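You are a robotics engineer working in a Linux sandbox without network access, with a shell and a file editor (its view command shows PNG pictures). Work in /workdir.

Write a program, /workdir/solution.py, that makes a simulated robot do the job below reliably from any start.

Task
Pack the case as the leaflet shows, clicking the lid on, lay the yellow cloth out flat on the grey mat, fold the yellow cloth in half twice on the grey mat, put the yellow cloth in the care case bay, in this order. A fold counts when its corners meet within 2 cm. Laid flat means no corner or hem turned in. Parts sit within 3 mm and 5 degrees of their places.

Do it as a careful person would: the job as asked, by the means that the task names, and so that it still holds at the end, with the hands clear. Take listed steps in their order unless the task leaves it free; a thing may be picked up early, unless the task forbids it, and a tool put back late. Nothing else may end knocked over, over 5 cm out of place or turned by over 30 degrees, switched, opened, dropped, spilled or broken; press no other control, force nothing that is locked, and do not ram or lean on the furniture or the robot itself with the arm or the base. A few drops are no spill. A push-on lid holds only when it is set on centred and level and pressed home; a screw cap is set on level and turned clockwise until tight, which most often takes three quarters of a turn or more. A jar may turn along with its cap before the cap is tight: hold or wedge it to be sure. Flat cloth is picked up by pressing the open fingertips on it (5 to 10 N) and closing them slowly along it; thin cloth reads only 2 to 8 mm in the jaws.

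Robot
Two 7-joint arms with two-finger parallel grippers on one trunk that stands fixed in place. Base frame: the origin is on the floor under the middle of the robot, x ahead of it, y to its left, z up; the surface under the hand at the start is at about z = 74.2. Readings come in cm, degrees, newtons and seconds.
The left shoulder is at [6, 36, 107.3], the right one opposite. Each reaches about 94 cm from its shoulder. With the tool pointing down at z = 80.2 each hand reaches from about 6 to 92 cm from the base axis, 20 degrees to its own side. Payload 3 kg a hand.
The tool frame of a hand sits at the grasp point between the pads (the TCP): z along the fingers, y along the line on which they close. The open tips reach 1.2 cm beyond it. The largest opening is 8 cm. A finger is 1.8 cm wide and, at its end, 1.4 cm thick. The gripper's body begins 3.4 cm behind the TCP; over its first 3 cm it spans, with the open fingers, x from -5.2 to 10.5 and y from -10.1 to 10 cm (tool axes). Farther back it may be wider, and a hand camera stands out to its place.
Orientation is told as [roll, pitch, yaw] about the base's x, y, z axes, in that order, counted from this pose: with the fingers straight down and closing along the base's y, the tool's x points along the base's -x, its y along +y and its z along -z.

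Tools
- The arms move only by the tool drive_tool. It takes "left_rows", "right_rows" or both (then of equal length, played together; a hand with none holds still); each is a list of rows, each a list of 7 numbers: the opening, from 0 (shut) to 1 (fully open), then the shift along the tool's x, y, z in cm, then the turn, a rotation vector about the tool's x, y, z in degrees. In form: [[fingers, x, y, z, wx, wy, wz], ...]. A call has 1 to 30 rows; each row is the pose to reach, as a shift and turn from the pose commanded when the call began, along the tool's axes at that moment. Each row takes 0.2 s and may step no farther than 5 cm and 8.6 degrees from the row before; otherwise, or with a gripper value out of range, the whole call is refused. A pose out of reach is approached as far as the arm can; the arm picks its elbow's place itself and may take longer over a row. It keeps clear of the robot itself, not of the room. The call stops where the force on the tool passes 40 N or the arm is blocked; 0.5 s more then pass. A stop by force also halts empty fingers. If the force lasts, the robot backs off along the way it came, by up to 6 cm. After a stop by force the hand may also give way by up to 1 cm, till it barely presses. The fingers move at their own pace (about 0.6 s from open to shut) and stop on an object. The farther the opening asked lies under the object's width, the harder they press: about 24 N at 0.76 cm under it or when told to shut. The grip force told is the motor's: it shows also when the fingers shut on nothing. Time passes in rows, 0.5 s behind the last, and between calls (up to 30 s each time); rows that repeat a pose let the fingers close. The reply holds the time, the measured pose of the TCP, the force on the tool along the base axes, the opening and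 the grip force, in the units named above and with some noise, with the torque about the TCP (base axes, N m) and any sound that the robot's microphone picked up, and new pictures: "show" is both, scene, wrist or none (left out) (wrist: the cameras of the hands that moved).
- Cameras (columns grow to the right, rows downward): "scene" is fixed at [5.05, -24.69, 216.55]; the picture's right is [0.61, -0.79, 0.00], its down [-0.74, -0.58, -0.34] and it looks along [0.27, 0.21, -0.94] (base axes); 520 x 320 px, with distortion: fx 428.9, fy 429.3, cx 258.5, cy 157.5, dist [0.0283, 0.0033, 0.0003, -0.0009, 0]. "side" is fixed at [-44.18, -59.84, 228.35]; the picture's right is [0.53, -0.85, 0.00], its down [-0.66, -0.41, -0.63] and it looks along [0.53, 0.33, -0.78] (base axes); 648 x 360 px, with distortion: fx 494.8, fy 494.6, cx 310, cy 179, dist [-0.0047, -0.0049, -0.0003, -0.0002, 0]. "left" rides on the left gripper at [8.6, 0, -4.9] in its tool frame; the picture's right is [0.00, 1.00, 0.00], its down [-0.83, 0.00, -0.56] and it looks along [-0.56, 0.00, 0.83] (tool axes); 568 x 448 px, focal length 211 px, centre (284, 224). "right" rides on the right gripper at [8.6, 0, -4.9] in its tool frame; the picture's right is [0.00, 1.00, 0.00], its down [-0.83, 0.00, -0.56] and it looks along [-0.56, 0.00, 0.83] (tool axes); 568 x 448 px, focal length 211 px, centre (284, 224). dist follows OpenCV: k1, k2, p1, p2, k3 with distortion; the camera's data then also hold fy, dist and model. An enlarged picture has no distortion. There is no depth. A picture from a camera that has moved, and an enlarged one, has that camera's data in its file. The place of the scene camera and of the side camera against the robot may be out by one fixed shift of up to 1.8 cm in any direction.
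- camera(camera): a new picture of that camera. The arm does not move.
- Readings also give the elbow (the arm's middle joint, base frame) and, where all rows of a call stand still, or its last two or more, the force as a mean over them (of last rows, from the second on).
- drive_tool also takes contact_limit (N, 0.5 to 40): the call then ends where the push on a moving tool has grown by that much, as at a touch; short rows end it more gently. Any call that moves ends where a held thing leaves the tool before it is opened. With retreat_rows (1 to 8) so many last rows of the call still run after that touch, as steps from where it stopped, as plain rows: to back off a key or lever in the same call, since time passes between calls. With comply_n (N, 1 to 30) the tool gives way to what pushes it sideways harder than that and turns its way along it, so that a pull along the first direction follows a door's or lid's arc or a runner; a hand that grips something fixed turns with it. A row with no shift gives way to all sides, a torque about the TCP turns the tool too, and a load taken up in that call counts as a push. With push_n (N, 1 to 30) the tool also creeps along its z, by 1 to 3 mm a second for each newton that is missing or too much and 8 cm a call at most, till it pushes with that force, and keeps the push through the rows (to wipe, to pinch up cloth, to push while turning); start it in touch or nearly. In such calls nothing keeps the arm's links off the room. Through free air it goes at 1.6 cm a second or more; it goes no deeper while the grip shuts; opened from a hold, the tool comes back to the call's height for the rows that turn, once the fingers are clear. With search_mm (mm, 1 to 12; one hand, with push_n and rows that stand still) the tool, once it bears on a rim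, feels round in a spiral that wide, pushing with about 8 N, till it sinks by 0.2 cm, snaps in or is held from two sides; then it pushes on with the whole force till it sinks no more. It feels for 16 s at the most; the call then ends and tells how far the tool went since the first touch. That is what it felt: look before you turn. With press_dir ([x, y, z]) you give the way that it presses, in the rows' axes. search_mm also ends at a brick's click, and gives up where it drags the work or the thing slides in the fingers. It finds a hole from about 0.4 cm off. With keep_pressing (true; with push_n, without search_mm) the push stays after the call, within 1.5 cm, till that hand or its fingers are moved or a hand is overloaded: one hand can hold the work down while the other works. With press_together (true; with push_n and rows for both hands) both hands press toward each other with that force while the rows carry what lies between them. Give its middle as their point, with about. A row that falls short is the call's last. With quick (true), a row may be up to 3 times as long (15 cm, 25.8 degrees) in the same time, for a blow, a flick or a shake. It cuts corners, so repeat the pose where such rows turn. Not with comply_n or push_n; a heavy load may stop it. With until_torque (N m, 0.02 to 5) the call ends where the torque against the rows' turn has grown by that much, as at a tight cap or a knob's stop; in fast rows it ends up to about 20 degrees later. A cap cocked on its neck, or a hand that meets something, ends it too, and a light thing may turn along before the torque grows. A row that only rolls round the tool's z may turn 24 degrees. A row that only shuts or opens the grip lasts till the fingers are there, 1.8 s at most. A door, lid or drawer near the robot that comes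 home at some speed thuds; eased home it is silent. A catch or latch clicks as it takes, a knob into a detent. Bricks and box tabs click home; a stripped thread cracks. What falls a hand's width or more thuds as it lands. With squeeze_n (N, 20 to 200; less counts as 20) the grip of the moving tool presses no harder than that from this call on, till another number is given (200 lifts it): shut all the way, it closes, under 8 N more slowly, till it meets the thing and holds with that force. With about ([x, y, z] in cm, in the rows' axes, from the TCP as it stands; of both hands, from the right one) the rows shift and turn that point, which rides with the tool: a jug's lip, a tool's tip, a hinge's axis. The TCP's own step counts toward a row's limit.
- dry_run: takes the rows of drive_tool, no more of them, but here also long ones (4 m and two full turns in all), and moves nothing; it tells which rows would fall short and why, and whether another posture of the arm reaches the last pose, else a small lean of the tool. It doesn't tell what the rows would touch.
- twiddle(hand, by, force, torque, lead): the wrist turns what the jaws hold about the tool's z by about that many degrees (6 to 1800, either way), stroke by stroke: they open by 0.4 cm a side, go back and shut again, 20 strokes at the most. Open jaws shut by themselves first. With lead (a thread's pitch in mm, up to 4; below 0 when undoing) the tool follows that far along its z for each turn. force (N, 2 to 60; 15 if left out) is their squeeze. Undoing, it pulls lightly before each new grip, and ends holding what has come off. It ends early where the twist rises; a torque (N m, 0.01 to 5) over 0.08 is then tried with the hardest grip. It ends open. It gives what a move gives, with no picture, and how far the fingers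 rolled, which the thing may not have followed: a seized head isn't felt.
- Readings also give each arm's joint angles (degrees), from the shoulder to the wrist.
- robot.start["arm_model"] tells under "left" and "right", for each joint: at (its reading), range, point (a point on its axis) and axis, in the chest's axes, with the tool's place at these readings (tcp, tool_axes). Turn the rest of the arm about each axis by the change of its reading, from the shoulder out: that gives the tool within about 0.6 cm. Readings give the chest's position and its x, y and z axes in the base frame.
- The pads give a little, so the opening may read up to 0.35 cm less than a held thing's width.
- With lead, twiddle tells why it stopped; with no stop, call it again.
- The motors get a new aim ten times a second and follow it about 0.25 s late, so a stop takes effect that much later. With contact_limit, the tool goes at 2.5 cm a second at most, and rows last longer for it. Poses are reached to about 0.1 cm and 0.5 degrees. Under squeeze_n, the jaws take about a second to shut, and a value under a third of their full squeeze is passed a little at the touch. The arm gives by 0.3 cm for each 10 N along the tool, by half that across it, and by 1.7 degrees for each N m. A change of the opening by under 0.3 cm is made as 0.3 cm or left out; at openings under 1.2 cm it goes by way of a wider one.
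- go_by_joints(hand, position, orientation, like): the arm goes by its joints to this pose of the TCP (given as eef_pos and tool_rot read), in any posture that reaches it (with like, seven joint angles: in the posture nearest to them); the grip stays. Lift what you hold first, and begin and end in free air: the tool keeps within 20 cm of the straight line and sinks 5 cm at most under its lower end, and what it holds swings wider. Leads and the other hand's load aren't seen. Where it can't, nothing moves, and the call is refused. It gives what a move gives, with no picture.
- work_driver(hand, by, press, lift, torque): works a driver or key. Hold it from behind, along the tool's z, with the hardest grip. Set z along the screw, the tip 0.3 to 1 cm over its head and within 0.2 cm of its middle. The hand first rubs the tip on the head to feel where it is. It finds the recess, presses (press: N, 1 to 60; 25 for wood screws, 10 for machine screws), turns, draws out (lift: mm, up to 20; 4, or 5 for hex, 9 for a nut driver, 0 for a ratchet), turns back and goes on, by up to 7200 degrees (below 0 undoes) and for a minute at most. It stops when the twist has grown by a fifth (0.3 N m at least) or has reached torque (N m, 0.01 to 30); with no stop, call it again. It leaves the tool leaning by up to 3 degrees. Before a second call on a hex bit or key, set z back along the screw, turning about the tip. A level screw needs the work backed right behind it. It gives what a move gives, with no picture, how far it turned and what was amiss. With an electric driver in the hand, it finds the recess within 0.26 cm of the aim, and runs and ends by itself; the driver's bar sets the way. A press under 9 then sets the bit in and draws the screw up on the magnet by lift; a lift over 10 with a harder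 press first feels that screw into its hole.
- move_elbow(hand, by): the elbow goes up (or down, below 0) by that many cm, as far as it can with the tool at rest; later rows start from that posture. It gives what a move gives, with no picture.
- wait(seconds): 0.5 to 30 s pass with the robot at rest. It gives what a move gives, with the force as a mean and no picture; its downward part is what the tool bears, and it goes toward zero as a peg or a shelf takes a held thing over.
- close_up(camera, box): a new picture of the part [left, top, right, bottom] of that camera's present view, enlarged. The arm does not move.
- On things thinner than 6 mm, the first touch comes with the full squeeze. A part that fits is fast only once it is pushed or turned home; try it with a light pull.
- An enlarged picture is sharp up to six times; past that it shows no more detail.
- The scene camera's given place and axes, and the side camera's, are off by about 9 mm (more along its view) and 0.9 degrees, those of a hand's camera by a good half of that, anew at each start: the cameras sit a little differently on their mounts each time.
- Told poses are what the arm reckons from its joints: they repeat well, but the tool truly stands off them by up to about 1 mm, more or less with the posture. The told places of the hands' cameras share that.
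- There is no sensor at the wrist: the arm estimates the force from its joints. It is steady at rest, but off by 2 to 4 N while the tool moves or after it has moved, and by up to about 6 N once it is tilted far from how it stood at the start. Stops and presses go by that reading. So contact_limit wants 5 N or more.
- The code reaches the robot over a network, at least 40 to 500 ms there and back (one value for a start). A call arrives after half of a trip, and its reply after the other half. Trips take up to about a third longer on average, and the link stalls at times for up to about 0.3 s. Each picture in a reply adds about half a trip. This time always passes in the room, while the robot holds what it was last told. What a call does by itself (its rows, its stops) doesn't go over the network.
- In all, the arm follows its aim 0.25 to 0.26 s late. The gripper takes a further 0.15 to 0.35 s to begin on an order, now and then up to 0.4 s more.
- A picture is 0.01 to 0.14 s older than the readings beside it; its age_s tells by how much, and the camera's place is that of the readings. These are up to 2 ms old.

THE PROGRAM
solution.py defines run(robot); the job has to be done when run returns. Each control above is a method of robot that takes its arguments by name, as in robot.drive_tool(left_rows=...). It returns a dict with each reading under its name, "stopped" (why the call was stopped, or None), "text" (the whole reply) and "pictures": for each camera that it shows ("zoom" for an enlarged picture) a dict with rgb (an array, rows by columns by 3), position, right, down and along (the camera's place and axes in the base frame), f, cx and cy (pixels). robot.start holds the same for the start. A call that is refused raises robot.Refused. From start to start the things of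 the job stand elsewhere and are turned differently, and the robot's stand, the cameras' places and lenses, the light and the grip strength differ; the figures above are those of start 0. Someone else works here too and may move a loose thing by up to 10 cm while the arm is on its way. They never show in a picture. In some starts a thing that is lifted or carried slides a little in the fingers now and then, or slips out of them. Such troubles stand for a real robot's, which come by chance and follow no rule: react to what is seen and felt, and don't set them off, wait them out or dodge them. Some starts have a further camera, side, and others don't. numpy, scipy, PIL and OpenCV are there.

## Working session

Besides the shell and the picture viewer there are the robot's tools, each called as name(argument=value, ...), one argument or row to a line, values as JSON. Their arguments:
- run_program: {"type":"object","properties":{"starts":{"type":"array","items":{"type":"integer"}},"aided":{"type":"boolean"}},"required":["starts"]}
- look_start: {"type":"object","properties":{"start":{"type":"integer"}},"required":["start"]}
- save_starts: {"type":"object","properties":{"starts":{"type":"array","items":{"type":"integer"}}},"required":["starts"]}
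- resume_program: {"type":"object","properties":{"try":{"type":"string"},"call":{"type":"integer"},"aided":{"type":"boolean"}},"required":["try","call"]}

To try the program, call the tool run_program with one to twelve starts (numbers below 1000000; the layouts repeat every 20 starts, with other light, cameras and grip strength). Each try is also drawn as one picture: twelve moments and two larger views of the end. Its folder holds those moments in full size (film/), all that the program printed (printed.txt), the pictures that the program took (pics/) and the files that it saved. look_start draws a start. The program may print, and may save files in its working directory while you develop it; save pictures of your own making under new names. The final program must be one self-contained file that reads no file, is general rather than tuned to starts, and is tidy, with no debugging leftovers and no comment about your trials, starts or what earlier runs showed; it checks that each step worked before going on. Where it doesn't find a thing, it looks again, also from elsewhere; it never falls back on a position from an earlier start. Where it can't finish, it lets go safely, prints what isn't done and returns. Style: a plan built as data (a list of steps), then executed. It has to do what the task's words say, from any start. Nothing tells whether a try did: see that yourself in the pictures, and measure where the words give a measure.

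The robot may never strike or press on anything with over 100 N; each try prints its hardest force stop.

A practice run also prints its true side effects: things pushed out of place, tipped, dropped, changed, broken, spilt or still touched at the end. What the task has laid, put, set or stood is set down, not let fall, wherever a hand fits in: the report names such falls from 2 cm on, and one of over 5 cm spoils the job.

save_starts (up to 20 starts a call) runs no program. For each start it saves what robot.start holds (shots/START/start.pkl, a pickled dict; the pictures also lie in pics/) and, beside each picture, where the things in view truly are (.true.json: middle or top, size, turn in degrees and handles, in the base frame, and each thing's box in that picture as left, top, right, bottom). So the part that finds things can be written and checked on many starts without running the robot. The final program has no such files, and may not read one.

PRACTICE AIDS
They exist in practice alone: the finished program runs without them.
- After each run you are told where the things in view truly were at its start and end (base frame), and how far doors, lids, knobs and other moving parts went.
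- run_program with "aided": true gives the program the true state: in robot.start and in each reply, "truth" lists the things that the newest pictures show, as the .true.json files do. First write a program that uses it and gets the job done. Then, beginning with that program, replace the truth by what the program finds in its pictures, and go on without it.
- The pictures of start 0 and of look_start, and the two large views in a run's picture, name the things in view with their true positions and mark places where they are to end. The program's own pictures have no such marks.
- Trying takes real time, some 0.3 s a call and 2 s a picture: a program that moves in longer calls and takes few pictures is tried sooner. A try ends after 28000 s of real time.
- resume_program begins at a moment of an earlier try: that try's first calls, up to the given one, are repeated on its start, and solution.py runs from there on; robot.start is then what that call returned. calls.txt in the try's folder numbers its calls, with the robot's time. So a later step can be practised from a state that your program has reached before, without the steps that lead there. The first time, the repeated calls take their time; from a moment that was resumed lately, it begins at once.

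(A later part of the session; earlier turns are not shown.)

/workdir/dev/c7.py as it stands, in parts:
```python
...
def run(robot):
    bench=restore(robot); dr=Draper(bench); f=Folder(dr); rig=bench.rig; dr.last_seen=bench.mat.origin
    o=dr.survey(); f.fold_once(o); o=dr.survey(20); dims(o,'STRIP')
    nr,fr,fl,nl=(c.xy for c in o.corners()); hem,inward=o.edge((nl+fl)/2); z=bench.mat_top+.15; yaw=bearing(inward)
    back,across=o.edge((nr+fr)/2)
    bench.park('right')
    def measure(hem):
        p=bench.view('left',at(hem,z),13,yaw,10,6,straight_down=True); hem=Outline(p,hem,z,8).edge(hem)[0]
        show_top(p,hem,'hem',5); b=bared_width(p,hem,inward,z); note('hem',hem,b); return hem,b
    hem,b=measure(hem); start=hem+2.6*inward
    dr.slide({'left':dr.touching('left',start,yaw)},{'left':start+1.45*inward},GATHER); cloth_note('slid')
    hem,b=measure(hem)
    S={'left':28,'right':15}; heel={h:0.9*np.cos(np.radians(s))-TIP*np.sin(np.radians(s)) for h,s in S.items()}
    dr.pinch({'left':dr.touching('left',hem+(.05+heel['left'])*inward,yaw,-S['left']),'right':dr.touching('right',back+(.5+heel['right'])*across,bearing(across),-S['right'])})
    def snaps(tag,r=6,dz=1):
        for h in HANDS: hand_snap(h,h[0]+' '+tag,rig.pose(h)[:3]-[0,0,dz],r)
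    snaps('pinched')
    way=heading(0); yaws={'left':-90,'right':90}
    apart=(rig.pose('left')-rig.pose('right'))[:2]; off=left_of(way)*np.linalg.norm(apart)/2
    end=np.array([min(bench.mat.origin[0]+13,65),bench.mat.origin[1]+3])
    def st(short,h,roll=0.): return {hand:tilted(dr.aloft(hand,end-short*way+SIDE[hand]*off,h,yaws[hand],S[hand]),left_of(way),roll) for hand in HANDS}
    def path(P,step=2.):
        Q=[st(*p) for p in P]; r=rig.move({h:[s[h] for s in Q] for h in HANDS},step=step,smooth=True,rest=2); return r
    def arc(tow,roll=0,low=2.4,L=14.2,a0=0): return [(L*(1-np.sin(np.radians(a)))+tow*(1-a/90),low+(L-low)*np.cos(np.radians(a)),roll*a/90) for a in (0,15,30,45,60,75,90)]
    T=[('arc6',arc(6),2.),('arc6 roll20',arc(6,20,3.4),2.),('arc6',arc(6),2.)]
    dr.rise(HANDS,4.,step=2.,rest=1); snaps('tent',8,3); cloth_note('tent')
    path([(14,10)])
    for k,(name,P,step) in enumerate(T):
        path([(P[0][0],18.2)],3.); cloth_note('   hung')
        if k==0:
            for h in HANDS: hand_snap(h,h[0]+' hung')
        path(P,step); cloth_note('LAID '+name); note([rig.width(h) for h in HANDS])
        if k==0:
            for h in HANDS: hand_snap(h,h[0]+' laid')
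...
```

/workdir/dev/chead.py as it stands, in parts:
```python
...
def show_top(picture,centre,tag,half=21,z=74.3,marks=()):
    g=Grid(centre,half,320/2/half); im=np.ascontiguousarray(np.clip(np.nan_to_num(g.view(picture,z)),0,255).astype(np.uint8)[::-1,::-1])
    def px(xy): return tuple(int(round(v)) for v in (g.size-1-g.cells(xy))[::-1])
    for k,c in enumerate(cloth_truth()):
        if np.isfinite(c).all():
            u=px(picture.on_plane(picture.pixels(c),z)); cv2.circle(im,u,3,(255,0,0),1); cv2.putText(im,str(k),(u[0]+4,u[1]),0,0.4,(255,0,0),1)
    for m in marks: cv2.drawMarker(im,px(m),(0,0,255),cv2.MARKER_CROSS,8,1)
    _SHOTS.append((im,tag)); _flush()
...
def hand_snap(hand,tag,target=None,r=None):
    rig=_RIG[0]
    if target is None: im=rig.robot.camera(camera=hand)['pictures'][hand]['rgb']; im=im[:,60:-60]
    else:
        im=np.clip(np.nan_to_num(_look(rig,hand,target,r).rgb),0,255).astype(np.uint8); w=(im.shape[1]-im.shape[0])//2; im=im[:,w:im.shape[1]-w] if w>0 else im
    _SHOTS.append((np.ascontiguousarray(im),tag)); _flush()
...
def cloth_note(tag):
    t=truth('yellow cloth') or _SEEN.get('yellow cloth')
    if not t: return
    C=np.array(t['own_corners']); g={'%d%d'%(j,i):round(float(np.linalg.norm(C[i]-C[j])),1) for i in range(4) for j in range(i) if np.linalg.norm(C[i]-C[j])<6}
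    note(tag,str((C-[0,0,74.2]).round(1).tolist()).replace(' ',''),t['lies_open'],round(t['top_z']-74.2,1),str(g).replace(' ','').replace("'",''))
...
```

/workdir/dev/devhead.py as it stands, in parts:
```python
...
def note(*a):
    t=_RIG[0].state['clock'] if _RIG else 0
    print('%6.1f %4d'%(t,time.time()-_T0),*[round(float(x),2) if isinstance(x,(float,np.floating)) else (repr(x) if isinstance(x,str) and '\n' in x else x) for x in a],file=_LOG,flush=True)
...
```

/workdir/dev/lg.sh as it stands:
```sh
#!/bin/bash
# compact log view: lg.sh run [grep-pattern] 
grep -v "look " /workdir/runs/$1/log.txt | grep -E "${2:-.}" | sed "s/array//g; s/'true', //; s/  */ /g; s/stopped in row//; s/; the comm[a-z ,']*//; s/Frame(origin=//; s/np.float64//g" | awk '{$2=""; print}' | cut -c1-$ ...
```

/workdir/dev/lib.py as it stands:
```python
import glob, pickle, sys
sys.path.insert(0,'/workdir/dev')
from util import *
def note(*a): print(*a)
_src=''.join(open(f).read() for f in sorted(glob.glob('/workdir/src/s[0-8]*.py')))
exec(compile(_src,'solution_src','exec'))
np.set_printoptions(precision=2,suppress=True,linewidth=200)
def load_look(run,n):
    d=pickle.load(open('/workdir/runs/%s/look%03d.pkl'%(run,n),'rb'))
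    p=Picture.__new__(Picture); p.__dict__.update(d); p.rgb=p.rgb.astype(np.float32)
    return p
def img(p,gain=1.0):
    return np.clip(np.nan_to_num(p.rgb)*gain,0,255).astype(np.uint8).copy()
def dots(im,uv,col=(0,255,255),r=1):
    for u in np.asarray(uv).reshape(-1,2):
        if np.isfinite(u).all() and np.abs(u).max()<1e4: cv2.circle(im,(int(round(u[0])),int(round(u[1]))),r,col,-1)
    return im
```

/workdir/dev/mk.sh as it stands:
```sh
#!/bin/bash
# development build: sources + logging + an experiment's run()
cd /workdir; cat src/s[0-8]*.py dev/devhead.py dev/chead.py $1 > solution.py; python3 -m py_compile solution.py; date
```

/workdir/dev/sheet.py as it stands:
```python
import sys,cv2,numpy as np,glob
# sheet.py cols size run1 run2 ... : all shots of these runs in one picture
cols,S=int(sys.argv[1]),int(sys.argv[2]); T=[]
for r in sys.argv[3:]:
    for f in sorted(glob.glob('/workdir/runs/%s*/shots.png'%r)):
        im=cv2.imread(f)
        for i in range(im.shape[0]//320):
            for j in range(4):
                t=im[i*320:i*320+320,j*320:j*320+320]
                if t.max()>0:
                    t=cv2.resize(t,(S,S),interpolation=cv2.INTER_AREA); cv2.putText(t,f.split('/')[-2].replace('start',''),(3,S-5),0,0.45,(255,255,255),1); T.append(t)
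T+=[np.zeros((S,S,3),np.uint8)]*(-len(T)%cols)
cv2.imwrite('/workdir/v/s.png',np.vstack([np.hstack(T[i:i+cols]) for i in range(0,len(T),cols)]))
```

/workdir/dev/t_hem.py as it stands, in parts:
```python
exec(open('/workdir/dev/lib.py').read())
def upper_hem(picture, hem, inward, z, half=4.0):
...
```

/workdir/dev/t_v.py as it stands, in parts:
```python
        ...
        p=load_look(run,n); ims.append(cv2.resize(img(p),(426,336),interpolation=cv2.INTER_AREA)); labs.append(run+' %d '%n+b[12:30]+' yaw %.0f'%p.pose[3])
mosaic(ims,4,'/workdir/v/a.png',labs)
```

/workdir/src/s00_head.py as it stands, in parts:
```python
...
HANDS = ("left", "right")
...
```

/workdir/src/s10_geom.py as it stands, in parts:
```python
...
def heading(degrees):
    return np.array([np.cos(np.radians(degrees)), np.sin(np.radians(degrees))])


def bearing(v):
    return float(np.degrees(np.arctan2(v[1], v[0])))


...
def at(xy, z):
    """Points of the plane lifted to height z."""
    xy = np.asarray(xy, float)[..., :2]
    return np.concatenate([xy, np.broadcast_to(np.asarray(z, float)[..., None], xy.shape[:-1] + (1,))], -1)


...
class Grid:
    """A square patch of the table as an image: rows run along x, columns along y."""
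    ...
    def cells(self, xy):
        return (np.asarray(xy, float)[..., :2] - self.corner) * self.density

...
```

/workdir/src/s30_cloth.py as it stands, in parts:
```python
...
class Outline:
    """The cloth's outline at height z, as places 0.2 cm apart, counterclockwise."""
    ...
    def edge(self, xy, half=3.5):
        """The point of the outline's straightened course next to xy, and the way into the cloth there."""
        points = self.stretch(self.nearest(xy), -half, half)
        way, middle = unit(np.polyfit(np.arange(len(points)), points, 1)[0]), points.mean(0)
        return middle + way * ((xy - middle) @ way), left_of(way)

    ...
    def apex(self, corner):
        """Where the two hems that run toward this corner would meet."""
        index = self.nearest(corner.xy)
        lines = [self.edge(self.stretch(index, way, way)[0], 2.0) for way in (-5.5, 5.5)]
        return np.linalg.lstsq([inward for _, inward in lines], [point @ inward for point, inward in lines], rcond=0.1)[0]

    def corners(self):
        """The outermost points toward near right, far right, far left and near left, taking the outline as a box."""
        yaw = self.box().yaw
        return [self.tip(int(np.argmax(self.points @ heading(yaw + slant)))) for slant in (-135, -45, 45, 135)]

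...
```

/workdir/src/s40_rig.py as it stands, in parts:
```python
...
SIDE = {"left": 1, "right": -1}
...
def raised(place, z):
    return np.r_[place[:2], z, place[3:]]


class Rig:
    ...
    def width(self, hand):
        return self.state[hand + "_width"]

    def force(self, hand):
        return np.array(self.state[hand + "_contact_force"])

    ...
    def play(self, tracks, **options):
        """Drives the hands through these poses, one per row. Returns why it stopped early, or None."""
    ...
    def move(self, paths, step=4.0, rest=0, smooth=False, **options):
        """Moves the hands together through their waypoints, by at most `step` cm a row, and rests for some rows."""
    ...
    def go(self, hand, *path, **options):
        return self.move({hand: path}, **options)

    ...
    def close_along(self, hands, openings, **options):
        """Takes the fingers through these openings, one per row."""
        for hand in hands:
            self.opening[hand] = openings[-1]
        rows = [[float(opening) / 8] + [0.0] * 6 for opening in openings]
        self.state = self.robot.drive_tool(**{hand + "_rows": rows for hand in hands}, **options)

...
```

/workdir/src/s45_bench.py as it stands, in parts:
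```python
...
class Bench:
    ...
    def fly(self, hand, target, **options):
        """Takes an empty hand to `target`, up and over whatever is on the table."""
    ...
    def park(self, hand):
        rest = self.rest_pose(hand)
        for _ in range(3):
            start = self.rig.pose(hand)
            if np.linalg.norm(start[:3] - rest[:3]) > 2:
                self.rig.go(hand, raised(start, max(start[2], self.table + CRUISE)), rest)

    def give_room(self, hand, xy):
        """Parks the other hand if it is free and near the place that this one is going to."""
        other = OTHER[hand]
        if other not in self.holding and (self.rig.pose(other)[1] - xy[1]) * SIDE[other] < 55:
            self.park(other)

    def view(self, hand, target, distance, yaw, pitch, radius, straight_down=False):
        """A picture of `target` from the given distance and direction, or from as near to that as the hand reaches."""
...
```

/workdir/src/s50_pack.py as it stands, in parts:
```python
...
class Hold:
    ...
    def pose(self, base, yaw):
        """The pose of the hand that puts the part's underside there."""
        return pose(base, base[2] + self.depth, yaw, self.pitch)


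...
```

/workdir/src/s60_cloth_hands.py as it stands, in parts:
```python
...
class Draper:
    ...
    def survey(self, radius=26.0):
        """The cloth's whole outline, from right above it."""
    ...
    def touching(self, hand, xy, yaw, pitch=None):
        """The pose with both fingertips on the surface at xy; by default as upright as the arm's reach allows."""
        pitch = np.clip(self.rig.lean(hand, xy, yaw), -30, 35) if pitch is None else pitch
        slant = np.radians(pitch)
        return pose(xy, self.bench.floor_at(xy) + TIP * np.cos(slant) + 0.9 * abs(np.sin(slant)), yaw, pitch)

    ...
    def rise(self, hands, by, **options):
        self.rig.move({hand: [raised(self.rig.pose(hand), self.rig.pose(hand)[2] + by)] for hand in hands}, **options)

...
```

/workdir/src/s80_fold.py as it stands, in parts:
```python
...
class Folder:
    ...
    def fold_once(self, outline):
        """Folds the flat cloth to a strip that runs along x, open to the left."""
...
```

resume_program(
  try="066_start9",
  call=367,
  aided=true,
)

```text
start 9: the program ran to its end; ended at 891 s after 65 calls; force stops 0; side effects: none; picture: runs/075_start9/film.png
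truly, at the start (base frame, cm): polish bottle middle [40.4, 23.8, 78.4], turned 100.0 degrees; wax tin middle [47.0, 28.5, 75.8], turned -73.0 degrees; rouge stick middle [34.4, 29.4, 77.0], turned -168.0 degrees; wax brush middle [43.3, 14.0, 77.8], turned 32.0 degrees; red lid middle [34.7, 15.5, 74.6], turned -28.0 degrees; yellow cloth middle [60.4, 25.2, 75.9], its own corners [[56.3, 37.2, 74.6], [55.5, 27.4, 74.9], [69.6, 20.4, 74.1], [68.9, 21.9, 74.1]], 23% lying open; grey mat top [51.0, -8.5, 74.2], turned -90.0 degrees; care case bay top [44.1, -41.0, 74.6], turned -90.0 degrees; leaflet middle [79.9, -34.2, 87.3], turned -104.0 degrees; pine care case middle [48.0, -41.0, 75.7], turned -90.0 degrees
truly, at the end (base frame, cm): polish bottle middle [58.0, -32.4, 78.9], turned 100.0 degrees; wax tin middle [58.1, -38.9, 76.4], turned 67.0 degrees; rouge stick middle [58.0, -45.0, 77.6], turned -169.0 degrees; wax brush middle [58.0, -49.9, 78.4], turned 31.0 degrees; red lid middle [58.1, -38.9, 77.9], turned -48.0 degrees; yellow cloth middle [50.6, -6.0, 74.5], its own corners [[36.0, 0.3, 74.3], [37.4, -1.0, 75.9], [65.1, -0.5, 74.5], [65.3, -0.4, 74.3]], 48% lying open; grey mat top [51.0, -8.5, 74.2], turned -90.0 degrees; care case bay top [44.1, -41.0, 74.6], turned -90.0 degrees; pine care case middle [48.0, -41.0, 75.7], turned -90.0 degrees; leaflet middle [79.9, -34.2, 87.3], turned -104.0 degrees
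```

```bash
cd /workdir; dev/lg.sh 075_start9 'TRIAL|press' 200 | tail -8
```

```text
834.6  press ('r', ([ 51.02, -12.31, 90.06, -15. ]), ([-0.03, 0.07, 0.09]), (2.9))
838.3  TRIAL [ 51.02 -12.46] 15 -0.4 moved [ 0.1 0.3 -0.2 0.1]
850.2  press ('r', ([ 43.74, -13.07, 90.06, -28. ]), ([-0.01, 0.16, 0.12]), (4.1))
853.8  TRIAL [ 43.74 -13.2 ] 28 -0.1 moved [-0.3 0.1 -0.5 -0.3]
868.0  press ('r', ([ 58.32, -13.7 , 90.06, -5. ]), ([-0. , -0.01, 0.04]), (5.3))
871.5  TRIAL [ 58.32 -13.59] 5 -0.9 moved [0. 0. 0. 0.]
884.6  press ('r', ([ 51.02, -13.37, 90.06, -28. ]), ([0.03, 0.22, 0.06]), (2.1))
887.4  TRIAL [ 51.02 -13.1 ] 28 -0.5 moved [0.1 0.1 0. 0. ]
```

View /workdir/runs/075_start9/shots.png

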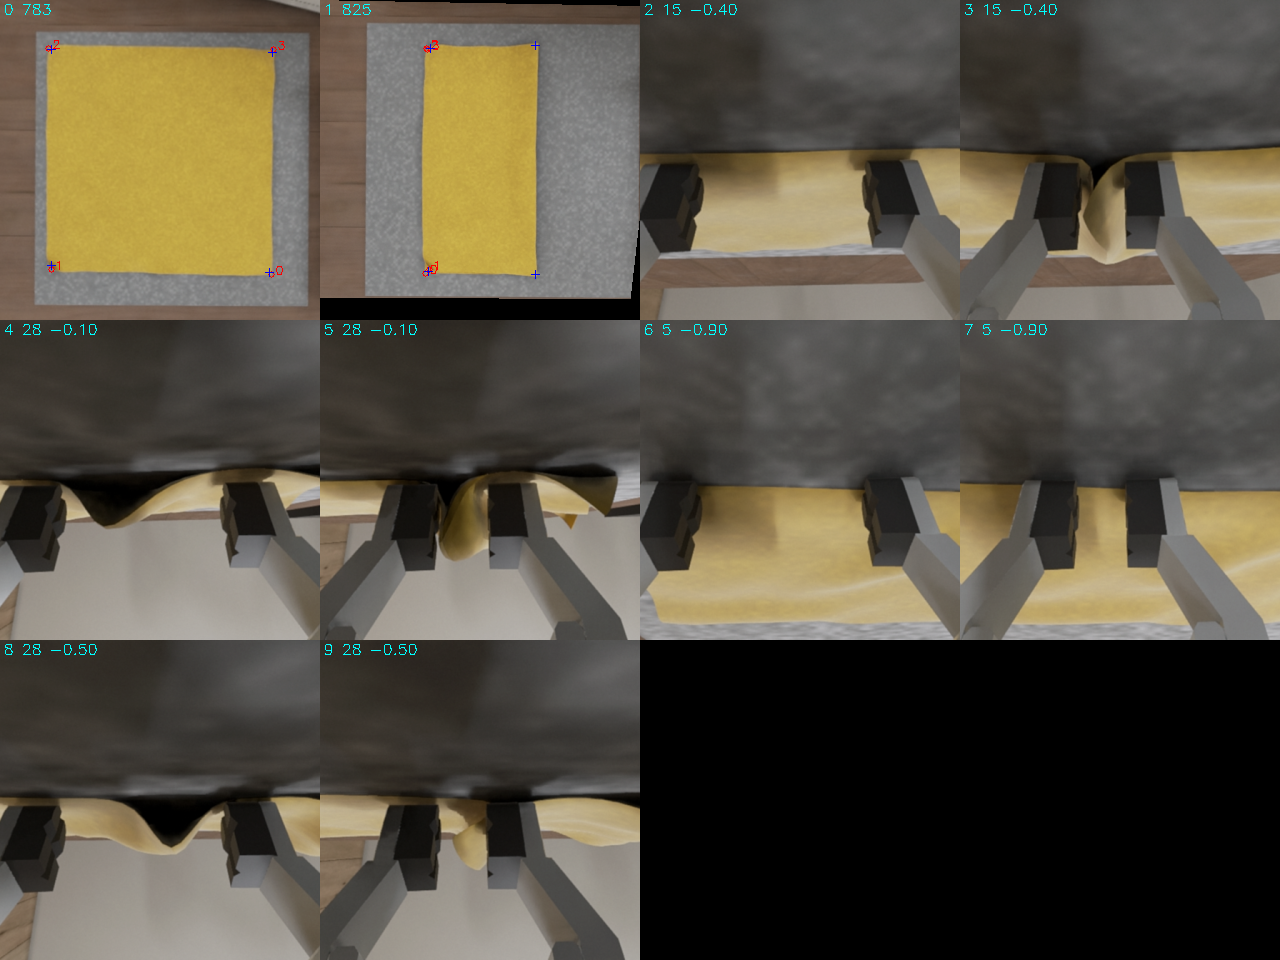

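```bash
cd /workdir; grep look runs/075_start9/log.txt | head; cat > /tmp/a.py <<'E'
exec(open('/workdir/dev/lib.py').read())
ims=[]
for n in (2,3):
    p=load_look('075_start9',n); c=np.array([51,-12.6]); g=Grid(c,4,50)
    im=np.clip(np.nan_to_num(g.view(p,74.45))*1.3,0,255).astype(np.uint8).copy()
    o=Outline(p,c,74.45,8); dots(im,g.cells(o.points)[:,::-1],(255,0,0),1); print(n,p.position,o.edge(c)); ims.append(im[::-1,::-1])
cv2.imwrite('/workdir/v/a.png',np.hstack(ims)[:,:,::-1])
E
python3 /tmp/a.py
```

```text
 783.4    2    look 1 right
 825.1   91    look 2 right
 829.3   95    look 3 right
 844.5  136    look 4 right
 861.3  180    look 5 right
 877.3  218    look 6 right
2 [ 51.03  -3.24 115.5 ] (array([ 51.  , -12.77]), array([-0.,  1.]))
3 [ 50.46 -12.73  86.95] (array([ 51.  , -12.42]), array([-0.02,  1.  ]))
```

View /workdir/v/a.png

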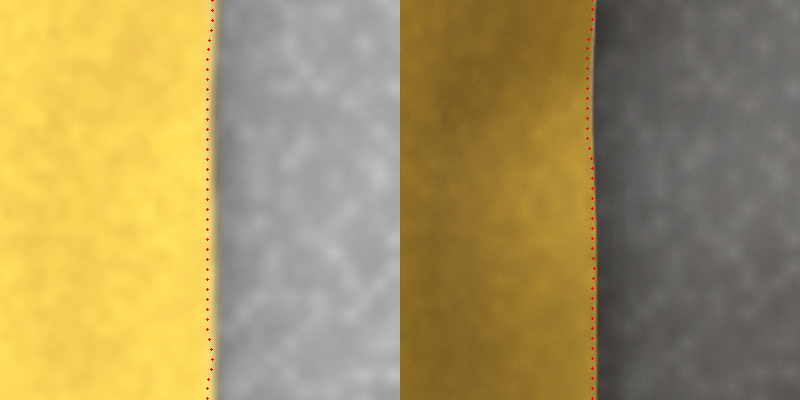

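```bash
cd /workdir; python3 - <<'E'
s=open('/workdir/dev/c7.py').read()
s=s.replace("start+1.45*inward","start+1.35*inward")
s=s.replace("    S={'left':28","""    bench.park('left'); p=bench.view('right',at(back,z),13,bearing(across),10,6,straight_down=True); back=Outline(p,back,z,8).edge(back)[0]; note('back',back,'by hems',hem+(14.55+b/2)*inward); show_top(p,back,'back',5)
    S={'left':28""").replace("back+(.5+heel","back+(-.2+heel")
s=s.replace("T=[('arc6',arc(6),2.),('arc6 roll20',arc(6,20,3.4),2.),('arc6',arc(6),2.)]","T=[('arc6',arc(6),2.),('arc3',arc(3),2.)]")
open('/workdir/dev/c7.py','w').write(s)
E
dev/mk.sh dev/c7.py
```

```text
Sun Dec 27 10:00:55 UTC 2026
```

resume_program(
  try="066_start9",
  call=367,
  aided=true,
)

```text
start 9: the program ran to its end; ended at 909 s after 67 calls; force stops 0; side effects: none; picture: runs/076_start9/film.png
truly, at the start (base frame, cm): polish bottle middle [40.4, 23.8, 78.4], turned 100.0 degrees; wax tin middle [47.0, 28.5, 75.8], turned -73.0 degrees; rouge stick middle [34.4, 29.4, 77.0], turned -168.0 degrees; wax brush middle [43.3, 14.0, 77.8], turned 32.0 degrees; red lid middle [34.7, 15.5, 74.6], turned -28.0 degrees; yellow cloth middle [60.4, 25.2, 75.9], its own corners [[56.3, 37.2, 74.6], [55.5, 27.4, 74.9], [69.6, 20.4, 74.1], [68.9, 21.9, 74.1]], 23% lying open; grey mat top [51.0, -8.5, 74.2], turned -90.0 degrees; care case bay top [44.1, -41.0, 74.6], turned -90.0 degrees; leaflet middle [79.9, -34.2, 87.3], turned -104.0 degrees; pine care case middle [48.0, -41.0, 75.7], turned -90.0 degrees
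truly, at the end (base frame, cm): polish bottle middle [58.0, -32.4, 78.9], turned 100.0 degrees; wax tin middle [58.1, -38.9, 76.4], turned 67.0 degrees; rouge stick middle [58.0, -45.0, 77.6], turned -169.0 degrees; wax brush middle [58.0, -49.9, 78.4], turned 31.0 degrees; red lid middle [58.1, -38.9, 77.9], turned -48.0 degrees; yellow cloth middle [58.9, -5.5, 74.6], its own corners [[51.5, 1.6, 74.6], [52.5, -0.2, 76.1], [53.2, 1.5, 74.3], [51.9, 1.3, 74.6]], 26% lying open; grey mat top [51.0, -8.5, 74.2], turned -90.0 degrees; care case bay top [44.1, -41.0, 74.6], turned -90.0 degrees; leaflet middle [79.9, -34.2, 87.3], turned -104.0 degrees
```

```bash
cd /workdir; dev/lg.sh 076_start9 . 200 | sed -n '/STRIP/,$p'; python3 dev/sheet.py 5 256 076
```

```text
822.9  STRIP size [30.19 15. ] area 441.28 sides [29.89 14.23 29.13 14.17] flaw [0.77 0.32 0.65 0.86] bend [0.13 0.43 0.68 0.24] [[36.1, -12.8], [66.0, -13.0], [65.6, 1.2], [36.5, 1.4]]
822.9  STRIP [[36.1,1.4,0.1],[37.3,0.8,1.6],[65.7,1.4,0.1],[65.5,1.5,0.1]] 0.52 1.6 {01:2.0,23:0.2}
831.3  line 1.41 0.26
831.3  hem [51.03 1.9 ] None
836.5  press ('l', ([ 51.03, -0.7 , -90. , 0. ]), ([ 0.05, -0.07, 0.22]), (3.0))
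838.8  slid [[36.1,1.4,0.1],[37.5,-0.1,1.7],[65.4,1.0,0.4],[65.5,1.5,0.1]] 0.53 1.7 {01:2.6,23:0.6}
840.8  line 7.18 0.79
840.8  hem [51.03 1.55] 0.79
849.4  back [ 51.01 -12.98] by hems [ 51.03 -13.39]
853.2  untwist None [46.2, 16.4, -17.7, 134.7, 65.2, 32.1, -117.9]
868.4  press ('l', ([ 51.03, 1.27, -90. , -28. ]), ([-0. , -0.12, 0.1 ]), (3.7)) ('r', ([ 51.01, -12.62, 90. , -15. ]), ([0.06, 0.13, 0.11]), (2.4))
876.2  pinch [('left', 0.31), ('right', 0.23)]
876.2  pinched [[38.2,1.4,0.1],[39.2,-0.3,1.6],[63.7,0.9,0.3],[63.5,1.5,0.1]] 0.46 2.9 {01:2.5,23:0.7}
877.7  tent [[39.5,1.3,0.1],[40.4,-0.3,1.7],[62.1,0.9,0.3],[62.1,1.4,0.1]] 0.39 6.9 {01:2.4,23:0.5}
882.5  hung [[41.9,1.3,3.9],[41.2,-0.7,5.1],[44.9,0.4,4.2],[44.5,1.1,3.9]] 0.08 19.0 {01:2.4,02:3.1,12:4.0,03:2.6,13:3.9,23:0.9}
887.6  LAID arc6 [[51.3,1.7,0.3],[52.2,-0.1,1.8],[53.2,1.4,0.1],[51.6,1.2,0.2]] 0.24 3.3 {01:2.5,02:1.9,12:2.5,03:0.6,13:2.1,23:1.6}
887.6  [0.31, 0.23]
893.0  hung [[44.8,1.3,3.9],[44.1,-0.7,5.2],[47.4,0.9,4.3],[47.3,1.3,3.9]] 0.07 18.9 {01:2.5,02:2.7,12:3.8,03:2.5,13:4.0,23:0.6}
897.4  LAID arc3 [[51.4,1.6,0.4],[52.4,-0.3,1.9],[53.1,1.5,0.1],[51.8,1.3,0.3]] 0.24 3.3 {01:2.6,02:1.7,12:2.6,03:0.5,13:2.3,23:1.3}
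897.4  [0.31, 0.23]
909.1  PACKET size [15.1 14.98] area 222.06 sides [14.49 14.8 14.47 14.43] flaw [0.25 0.6 0.38 0.44] bend [0.26 0.48 0.27 0.19] [[51.8, -13.0], [66.3, -13.1], [66.2, 1.7], [51.7, 1.4]]
909.1  PACKET [[51.5,1.6,0.4],[52.5,-0.2,1.9],[53.2,1.5,0.1],[51.9,1.3,0.4]] 0.26 2.0 {01:2.5,02:1.7,12:2.6,03:0.5,13:2.2,23:1.3}
```

View /workdir/v/s.png

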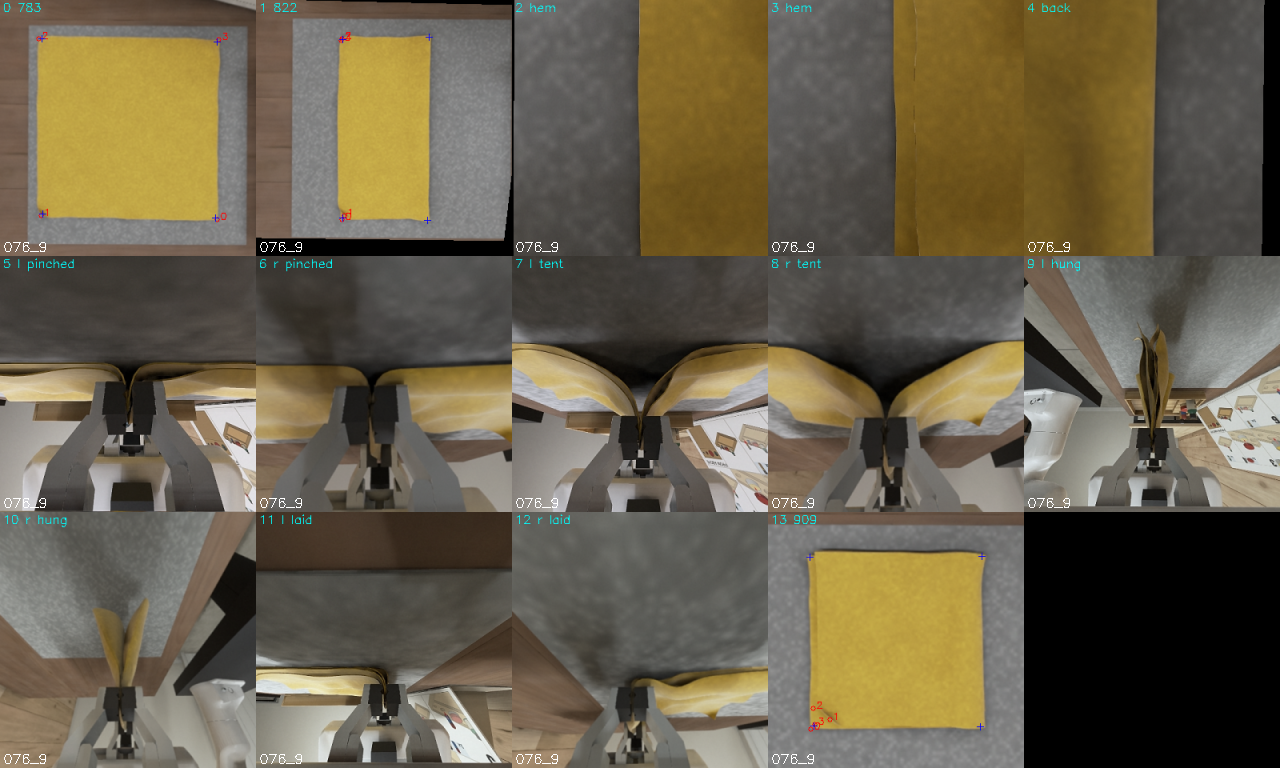

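```bash
cd /workdir; for s in 7 12 15 18 19 13 14 17; do echo == $s; dev/lg.sh 069_start$s 'curl|ironed|FLAT \[|spread' 150 | tail -6; done
```

```text
== 7
697.3  spread [[62.8,7.4,0.3],[33.6,7.4,0.2],[33.3,-22.3,0.1],[62.7,-21.1,0.4]] 0.99 0.8 {}
719.4  spread [[65.6,7.7,0.4],[35.9,6.9,0.2],[36.0,-22.5,0.1],[65.5,-21.9,0.4]] 1.0 0.6 {}
719.4  curl [0.44 0.8 0.15 0.52]
729.5  ironed [[65.6,7.7,0.4],[35.9,6.9,0.2],[36.0,-22.5,0.1],[65.6,-21.8,0.4]] 1.0 0.6 {}
732.2  spread [[65.6,7.7,0.4],[35.9,6.9,0.2],[36.0,-22.5,0.1],[65.6,-21.8,0.4]] 1.0 0.6 {}
732.2  FLAT [[65.6,7.7,0.4],[35.9,6.9,0.2],[36.0,-22.5,0.1],[65.6,-21.8,0.4]] 1.0 0.6 {}
== 12
615.2  spread [[41.3,-32.4,0.1],[70.7,-31.9,0.1],[70.7,-2.4,0.1],[42.1,-4.1,1.5]] 1.0 1.5 {}
615.2  curl [0.18 0.74 0.28 0.95]
625.3  ironed [[41.3,-32.4,0.1],[70.7,-31.9,0.1],[70.7,-2.4,0.1],[42.1,-4.1,1.5]] 1.0 1.5 {}
640.3  ironed [[41.3,-32.4,0.1],[70.7,-31.9,0.1],[70.7,-2.4,0.1],[41.7,-3.6,1.5]] 1.0 1.5 {}
648.1  spread [[41.3,-32.4,0.1],[70.7,-31.9,0.1],[70.7,-2.4,0.1],[41.7,-3.6,1.5]] 1.0 1.5 {}
648.1  FLAT [[41.3,-32.4,0.1],[70.7,-31.9,0.1],[70.7,-2.4,0.1],[41.7,-3.6,1.5]] 1.0 1.5 {}
== 15
509.7  spread [[38.2,7.5,0.1],[39.6,-22.3,0.3],[69.3,-20.8,0.1],[67.6,7.9,0.1]] 1.0 1.2 {}
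531.7  spread [[42.1,8.3,0.1],[41.1,-21.3,0.3],[70.9,-22.1,0.1],[71.4,7.1,0.1]] 1.0 0.9 {}
531.7  curl [0.1 0.38 0.76 0.34]
547.3  ironed [[42.1,8.3,0.1],[41.1,-21.3,0.3],[70.9,-22.1,0.1],[71.5,7.2,0.1]] 1.0 0.8 {}
555.0  spread [[42.1,8.3,0.1],[41.1,-21.3,0.3],[70.9,-22.1,0.1],[71.5,7.2,0.1]] 1.0 0.8 {}
555.0  FLAT [[42.1,8.3,0.1],[41.1,-21.3,0.3],[70.9,-22.1,0.1],[71.5,7.2,0.1]] 1.0 0.8 {}
== 18
672.5  spread [[50.7,-18.0,0.1],[50.2,11.6,0.1],[79.5,12.2,0.1],[80.1,-17.0,0.5]] 1.0 0.6 {}
697.0  spread [[48.1,-17.2,0.2],[48.4,12.5,0.1],[77.9,12.1,0.1],[77.6,-16.7,0.5]] 1.0 0.7 {}
697.0  curl [0.12 0.8 0.42 0.34]
708.2  ironed [[48.1,-17.2,0.2],[48.4,12.5,0.1],[77.9,12.1,0.1],[77.5,-16.7,0.5]] 1.0 0.6 {}
711.2  spread [[48.1,-17.2,0.2],[48.4,12.5,0.1],[77.9,12.1,0.1],[77.5,-16.7,0.5]] 1.0 0.6 {}
711.2  FLAT [[48.1,-17.2,0.2],[48.4,12.5,0.1],[77.9,12.1,0.1],[77.5,-16.7,0.5]] 1.0 0.6 {}
== 19
590.3  spread [[67.3,7.5,0.1],[67.7,-20.8,0.1],[38.3,-22.4,0.1],[38.2,7.2,0.1]] 1.0 1.2 {}
612.2  spread [[70.7,7.4,0.1],[70.2,-22.0,0.1],[40.6,-21.8,0.1],[41.3,7.3,0.1]] 1.0 0.7 {}
612.2  curl [0.3 0.73 0.33 0.48]
621.6  ironed [[70.7,7.4,0.1],[70.2,-22.0,0.1],[40.6,-21.8,0.1],[41.3,7.3,0.1]] 1.0 0.7 {}
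624.2  spread [[70.7,7.4,0.1],[70.2,-22.0,0.1],[40.6,-21.8,0.1],[41.3,7.3,0.1]] 1.0 0.7 {}
624.2  FLAT [[70.7,7.4,0.1],[70.2,-22.0,0.1],[40.6,-21.8,0.1],[41.3,7.3,0.1]] 1.0 0.7 {}
== 13
736.5  spread [[67.0,-21.9,0.1],[37.8,-19.9,0.1],[38.5,7.9,0.2],[66.6,5.0,0.1]] 0.95 1.5 {}
761.7  spread [[62.9,-22.1,0.1],[33.4,-21.6,0.1],[33.5,7.8,0.2],[62.5,5.4,0.1]] 0.98 1.0 {}
786.8  spread [[67.6,-22.0,0.1],[38.3,-19.7,0.1],[39.4,9.2,0.3],[68.6,6.9,0.2]] 1.0 0.9 {}
811.4  spread [[63.0,-22.1,0.1],[33.4,-21.8,0.1],[33.1,7.6,0.4],[62.5,6.3,0.3]] 1.0 0.8 {}
835.4  spread [[65.8,-22.0,0.1],[36.1,-21.3,0.1],[36.0,7.8,0.4],[65.5,7.2,0.3]] 1.0 0.8 {}
859.9  spread [[62.8,-22.5,0.1],[33.2,-21.7,0.1],[33.4,7.7,0.4],[62.9,6.4,0.3]] 1.0 0.7 {}
== 14
444.0  spread [[71.7,40.2,0.1],[69.9,31.4,0.5],[82.1,23.0,-0.1],[63.7,22.4,-0.1]] 0.28 7.0 {}
608.7  spread [[46.6,-15.4,0.7],[75.8,-16.0,1.1],[76.0,11.3,0.1],[73.9,-16.6,2.1]] 0.5 2.1 {13:2.2}
769.0  spread [[53.9,-7.2,0.1],[50.2,-16.4,1.0],[77.7,-15.8,0.1],[77.1,8.2,0.1]] 0.66 2.6 {}
938.9  spread [[76.5,-16.6,1.7],[75.7,10.5,0.1],[47.4,9.8,0.2],[50.0,-17.1,0.1]] 0.91 2.5 {}
962.4  spread [[74.2,-13.5,1.9],[72.0,12.9,0.1],[43.2,12.6,0.3],[47.6,-16.3,0.1]] 0.93 1.9 {}
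== 17
619.9  spread [[76.8,-33.6,0.9],[76.4,-4.6,0.1],[47.2,-4.9,0.1],[51.4,-30.5,0.1]] 0.99 0.9 {}
644.5  spread [[78.4,-32.4,0.9],[78.1,-3.2,0.1],[48.6,-3.6,0.1],[52.9,-28.9,0.1]] 0.99 0.9 {}
724.9  spread [[77.2,-30.2,1.5],[76.1,-3.3,0.1],[47.8,-2.2,0.1],[50.7,-29.0,0.1]] 0.94 2.1 {}
749.6  spread [[77.9,-31.8,0.8],[76.8,-3.9,0.1],[49.1,-1.7,0.1],[50.7,-29.0,0.1]] 0.98 2.1 {}
773.8  spread [[73.3,-34.0,0.4],[73.8,-5.2,0.1],[44.6,-3.3,0.1],[45.8,-31.3,0.1]] 1.0 1.1 {}
799.1  spread [[78.8,-32.2,0.5],[76.2,-3.5,0.1],[46.7,-5.1,0.1],[51.0,-32.3,0.1]] 0.99 0.9 {}
```

```bash
cd /workdir; python3 - <<'E'
s=open('/workdir/dev/c7.py').read()
s=s.replace("    o=dr.survey(); f.fold_once(o)","""    o=dr.survey(); c=o.corners()[3]; apex=o.apex(c); out=heading(135); yaw=45.
    start,end=(dr.touching('left',apex-i*out,yaw,0.) for i in (5.5,2.3)); rig.opening['left']=3.4
    bench.give_room('left',start); bench.fly('left',raised(start,bench.table+5)); rig.go('left',raised(start,start[2]+.4),raised(end,end[2]+.4),step=.8,rest=1); cloth_note('swept')
    rig.play({'left':[rig.pose('left')]*5},push_n=4); cloth_note('pressed'); hand_snap('left','pressed',rig.pose('left')[:3]-[0,0,1],4)
    rig.close_along(['left'],[*np.linspace(3.4,1.3,5),1.3,1.3],push_n=7); cloth_note('bent'); hand_snap('left','bent',rig.pose('left')[:3]-[0,0,1],4)
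    rig.close_along(['left'],[*np.linspace(1.3,3.6,5),3.6,3.6],push_n=7); dr.rise(['left'],6.,step=2.5); cloth_note('uncurled')
    o=dr.survey(); f.fold_once(o)""")
s=s.replace("    snaps('pinched')\n","""    hand_snap('left','pinched',rig.pose('left')[:3]-[0,0,0],3)
    for k in range(2):
        rig.move({h:[rig.pose(h)+np.r_[-SIDE[h]*inward*.3,0,0,0,0]] for h in HANDS},step=.1,rest=3); cloth_note('pulled'); note([(rig.force(h),rig.width(h)) for h in HANDS])
        hand_snap('left','pulled',rig.pose('left')[:3]-[0,0,0],3)
""")
s=s.replace("T=[('arc6',arc(6),2.),('arc3',arc(3),2.)]","T=[('arc3',arc(3),2.)]").replace("snaps('tent',8,3); ","")
open('/workdir/dev/c7.py','w').write(s)
E
dev/mk.sh dev/c7.py
```

```text
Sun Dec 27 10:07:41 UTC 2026
```

resume_program(
  try="066_start9",
  call=367,
  aided=true,
)

```text
start 9: the program ran to its end; ended at 931 s after 76 calls; force stops 0; side effects: none; picture: runs/077_start9/film.png
truly, at the start (base frame, cm): polish bottle middle [40.4, 23.8, 78.4], turned 100.0 degrees; wax tin middle [47.0, 28.5, 75.8], turned -73.0 degrees; rouge stick middle [34.4, 29.4, 77.0], turned -168.0 degrees; wax brush middle [43.3, 14.0, 77.8], turned 32.0 degrees; red lid middle [34.7, 15.5, 74.6], turned -28.0 degrees; yellow cloth middle [60.4, 25.2, 75.9], its own corners [[56.3, 37.2, 74.6], [55.5, 27.4, 74.9], [69.6, 20.4, 74.1], [68.9, 21.9, 74.1]], 23% lying open; grey mat top [51.0, -8.5, 74.2], turned -90.0 degrees; care case bay top [44.1, -41.0, 74.6], turned -90.0 degrees; leaflet middle [79.9, -34.2, 87.3], turned -104.0 degrees; pine care case middle [48.0, -41.0, 75.7], turned -90.0 degrees
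truly, at the end (base frame, cm): polish bottle middle [58.0, -32.4, 78.9], turned 100.0 degrees; wax tin middle [58.1, -38.9, 76.4], turned 67.0 degrees; rouge stick middle [58.0, -45.0, 77.6], turned -169.0 degrees; wax brush middle [58.0, -49.9, 78.4], turned 31.0 degrees; red lid middle [58.1, -38.9, 77.9], turned -48.0 degrees; yellow cloth middle [58.8, -5.3, 74.8], its own corners [[51.4, 1.9, 74.4], [51.6, 0.5, 75.3], [53.0, 0.9, 74.3], [51.6, 1.2, 74.3]], 26% lying open; grey mat top [51.0, -8.5, 74.2], turned -90.0 degrees; care case bay top [44.1, -41.0, 74.6], turned -90.0 degrees; leaflet middle [79.9, -34.2, 87.3], turned -104.0 degrees
```

```bash
cd /workdir; dev/lg.sh 077_start9 . 200 | grep -v "press ("; python3 dev/sheet.py 5 256 077
```

```text
782.2  restored 066_start9 ([51.12, -8.55]), yaw=0.0)
793.9  swept [[37.2,-21.6,0.1],[37.4,7.7,0.3],[66.9,7.7,0.1],[66.6,-21.8,0.3]] 1.0 0.7 {}
795.5  pressed [[37.2,-21.6,0.1],[37.4,7.7,0.0],[66.9,7.7,0.1],[66.6,-21.8,0.3]] 1.0 0.7 {}
797.8  bent [[37.0,-21.3,0.2],[38.2,6.8,0.0],[66.3,8.0,0.1],[66.3,-21.4,0.3]] 1.0 1.3 {}
801.5  uncurled [[37.0,-21.3,0.1],[37.5,7.5,0.8],[66.3,8.0,0.1],[66.3,-21.4,0.3]] 1.0 1.3 {}
827.2  pinch [('left', 0.2), ('right', 0.23)]
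827.2  pinched [[37.0,-19.3,0.1],[37.0,5.6,0.7],[66.5,5.8,0.1],[66.5,-19.3,0.3]] 0.91 2.6 {}
832.8  hung [[36.2,4.4,4.0],[36.6,5.0,4.1],[65.5,4.1,4.3],[65.4,4.0,4.1]] 0.08 18.8 {01:0.7,23:0.2}
832.8  [(0.23, ([-2.7, 0.4, 0.4])), (0.2, ([-1.2, -0.4, -1.6]))]
839.0  laid [[36.1,1.5,0.1],[36.3,1.6,0.8],[65.6,1.6,0.1],[65.3,1.7,0.1]] 0.51 2.8 {01:0.7,23:0.3}
848.8  STRIP size [30. 14.99] area 440.18 sides [29.69 14.08 29.17 14.39] flaw [0.32 0.33 0.52 0.42] bend [0.15 0.29 0.69 0.2 ] [[36.3, -12.8], [66.0, -12.8], [65.5, 1.3], [36.4, 1.6]]
848.8  STRIP [[36.1,1.5,0.1],[36.3,1.6,0.9],[65.6,1.6,0.1],[65.3,1.7,0.1]] 0.53 1.2 {01:0.8,23:0.3}
857.3  line 1.49 2.2
857.3  hem [50.96 2.05] None
864.9  slid [[36.1,1.5,0.1],[36.7,1.0,0.9],[65.3,1.2,0.3],[65.3,1.7,0.1]] 0.52 1.2 {01:1.1,23:0.5}
866.9  line 7.42 0.69
866.9  hem [50.96 1.69] 0.69
875.5  back [ 51.11 -12.82] by hems [ 50.96 -13.21]
879.5  untwist None [54.6, 17.3, -26.6, 134.5, 68.3, 34.4, -119.7]
903.0  pinch [('left', 0.43), ('right', 0.23)]
903.0  pinched [[38.1,1.4,0.1],[38.3,0.6,0.9],[63.6,1.0,0.4],[63.5,1.5,0.1]] 0.45 3.2 {01:1.1,23:0.6}
905.0  pulled [[38.1,1.4,0.1],[38.3,0.6,0.9],[63.6,0.9,0.4],[63.5,1.5,0.1]] 0.46 2.9 {01:1.1,23:0.7}
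905.0  [(([-0.7, -2.1, -0.2]), 0.43), (([-3.1, 1.9, -0.3]), 0.22)]
907.0  pulled [[38.1,1.4,0.1],[38.3,0.6,0.9],[63.6,0.9,0.4],[63.5,1.5,0.1]] 0.46 2.8 {01:1.1,23:0.7}
907.0  [(([-0.5, -6. , -0.3]), 0.43), (([-2.7, 5.5, 0.7]), 0.22)]
908.4  tent [[39.4,1.6,0.1],[39.7,0.8,1.0],[61.8,1.4,0.4],[62.0,1.9,0.1]] 0.4 6.8 {01:1.2,23:0.6}
912.8  hung [[45.9,1.9,3.7],[45.0,0.7,4.3],[47.9,0.5,4.2],[47.2,1.5,3.9]] 0.1 18.8 {01:1.6,02:2.5,12:2.9,03:1.4,13:2.4,23:1.3}
917.7  LAID arc3 [[51.4,1.9,0.2],[51.5,0.4,1.0],[53.0,0.9,0.1],[51.6,1.2,0.2]] 0.24 3.2 {01:1.7,02:1.9,12:1.8,03:0.7,13:1.1,23:1.4}
917.7  [0.43, 0.23]
930.5  PACKET size [15.43 14.52] area 217.84 sides [14.52 13.24 14.61 14.15] flaw [0.4 1.01 0.27 0.39] bend [0.79 0.45 0.36 0.39] [[51.5, -12.5], [66.0, -11.8], [66.3, 1.4], [51.7, 1.6]]
930.5  PACKET [[51.4,1.9,0.2],[51.6,0.5,1.1],[53.0,0.9,0.1],[51.6,1.2,0.1]] 0.26 2.3 {01:1.7,02:1.9,12:1.8,03:0.7,13:1.2,23:1.4}
```

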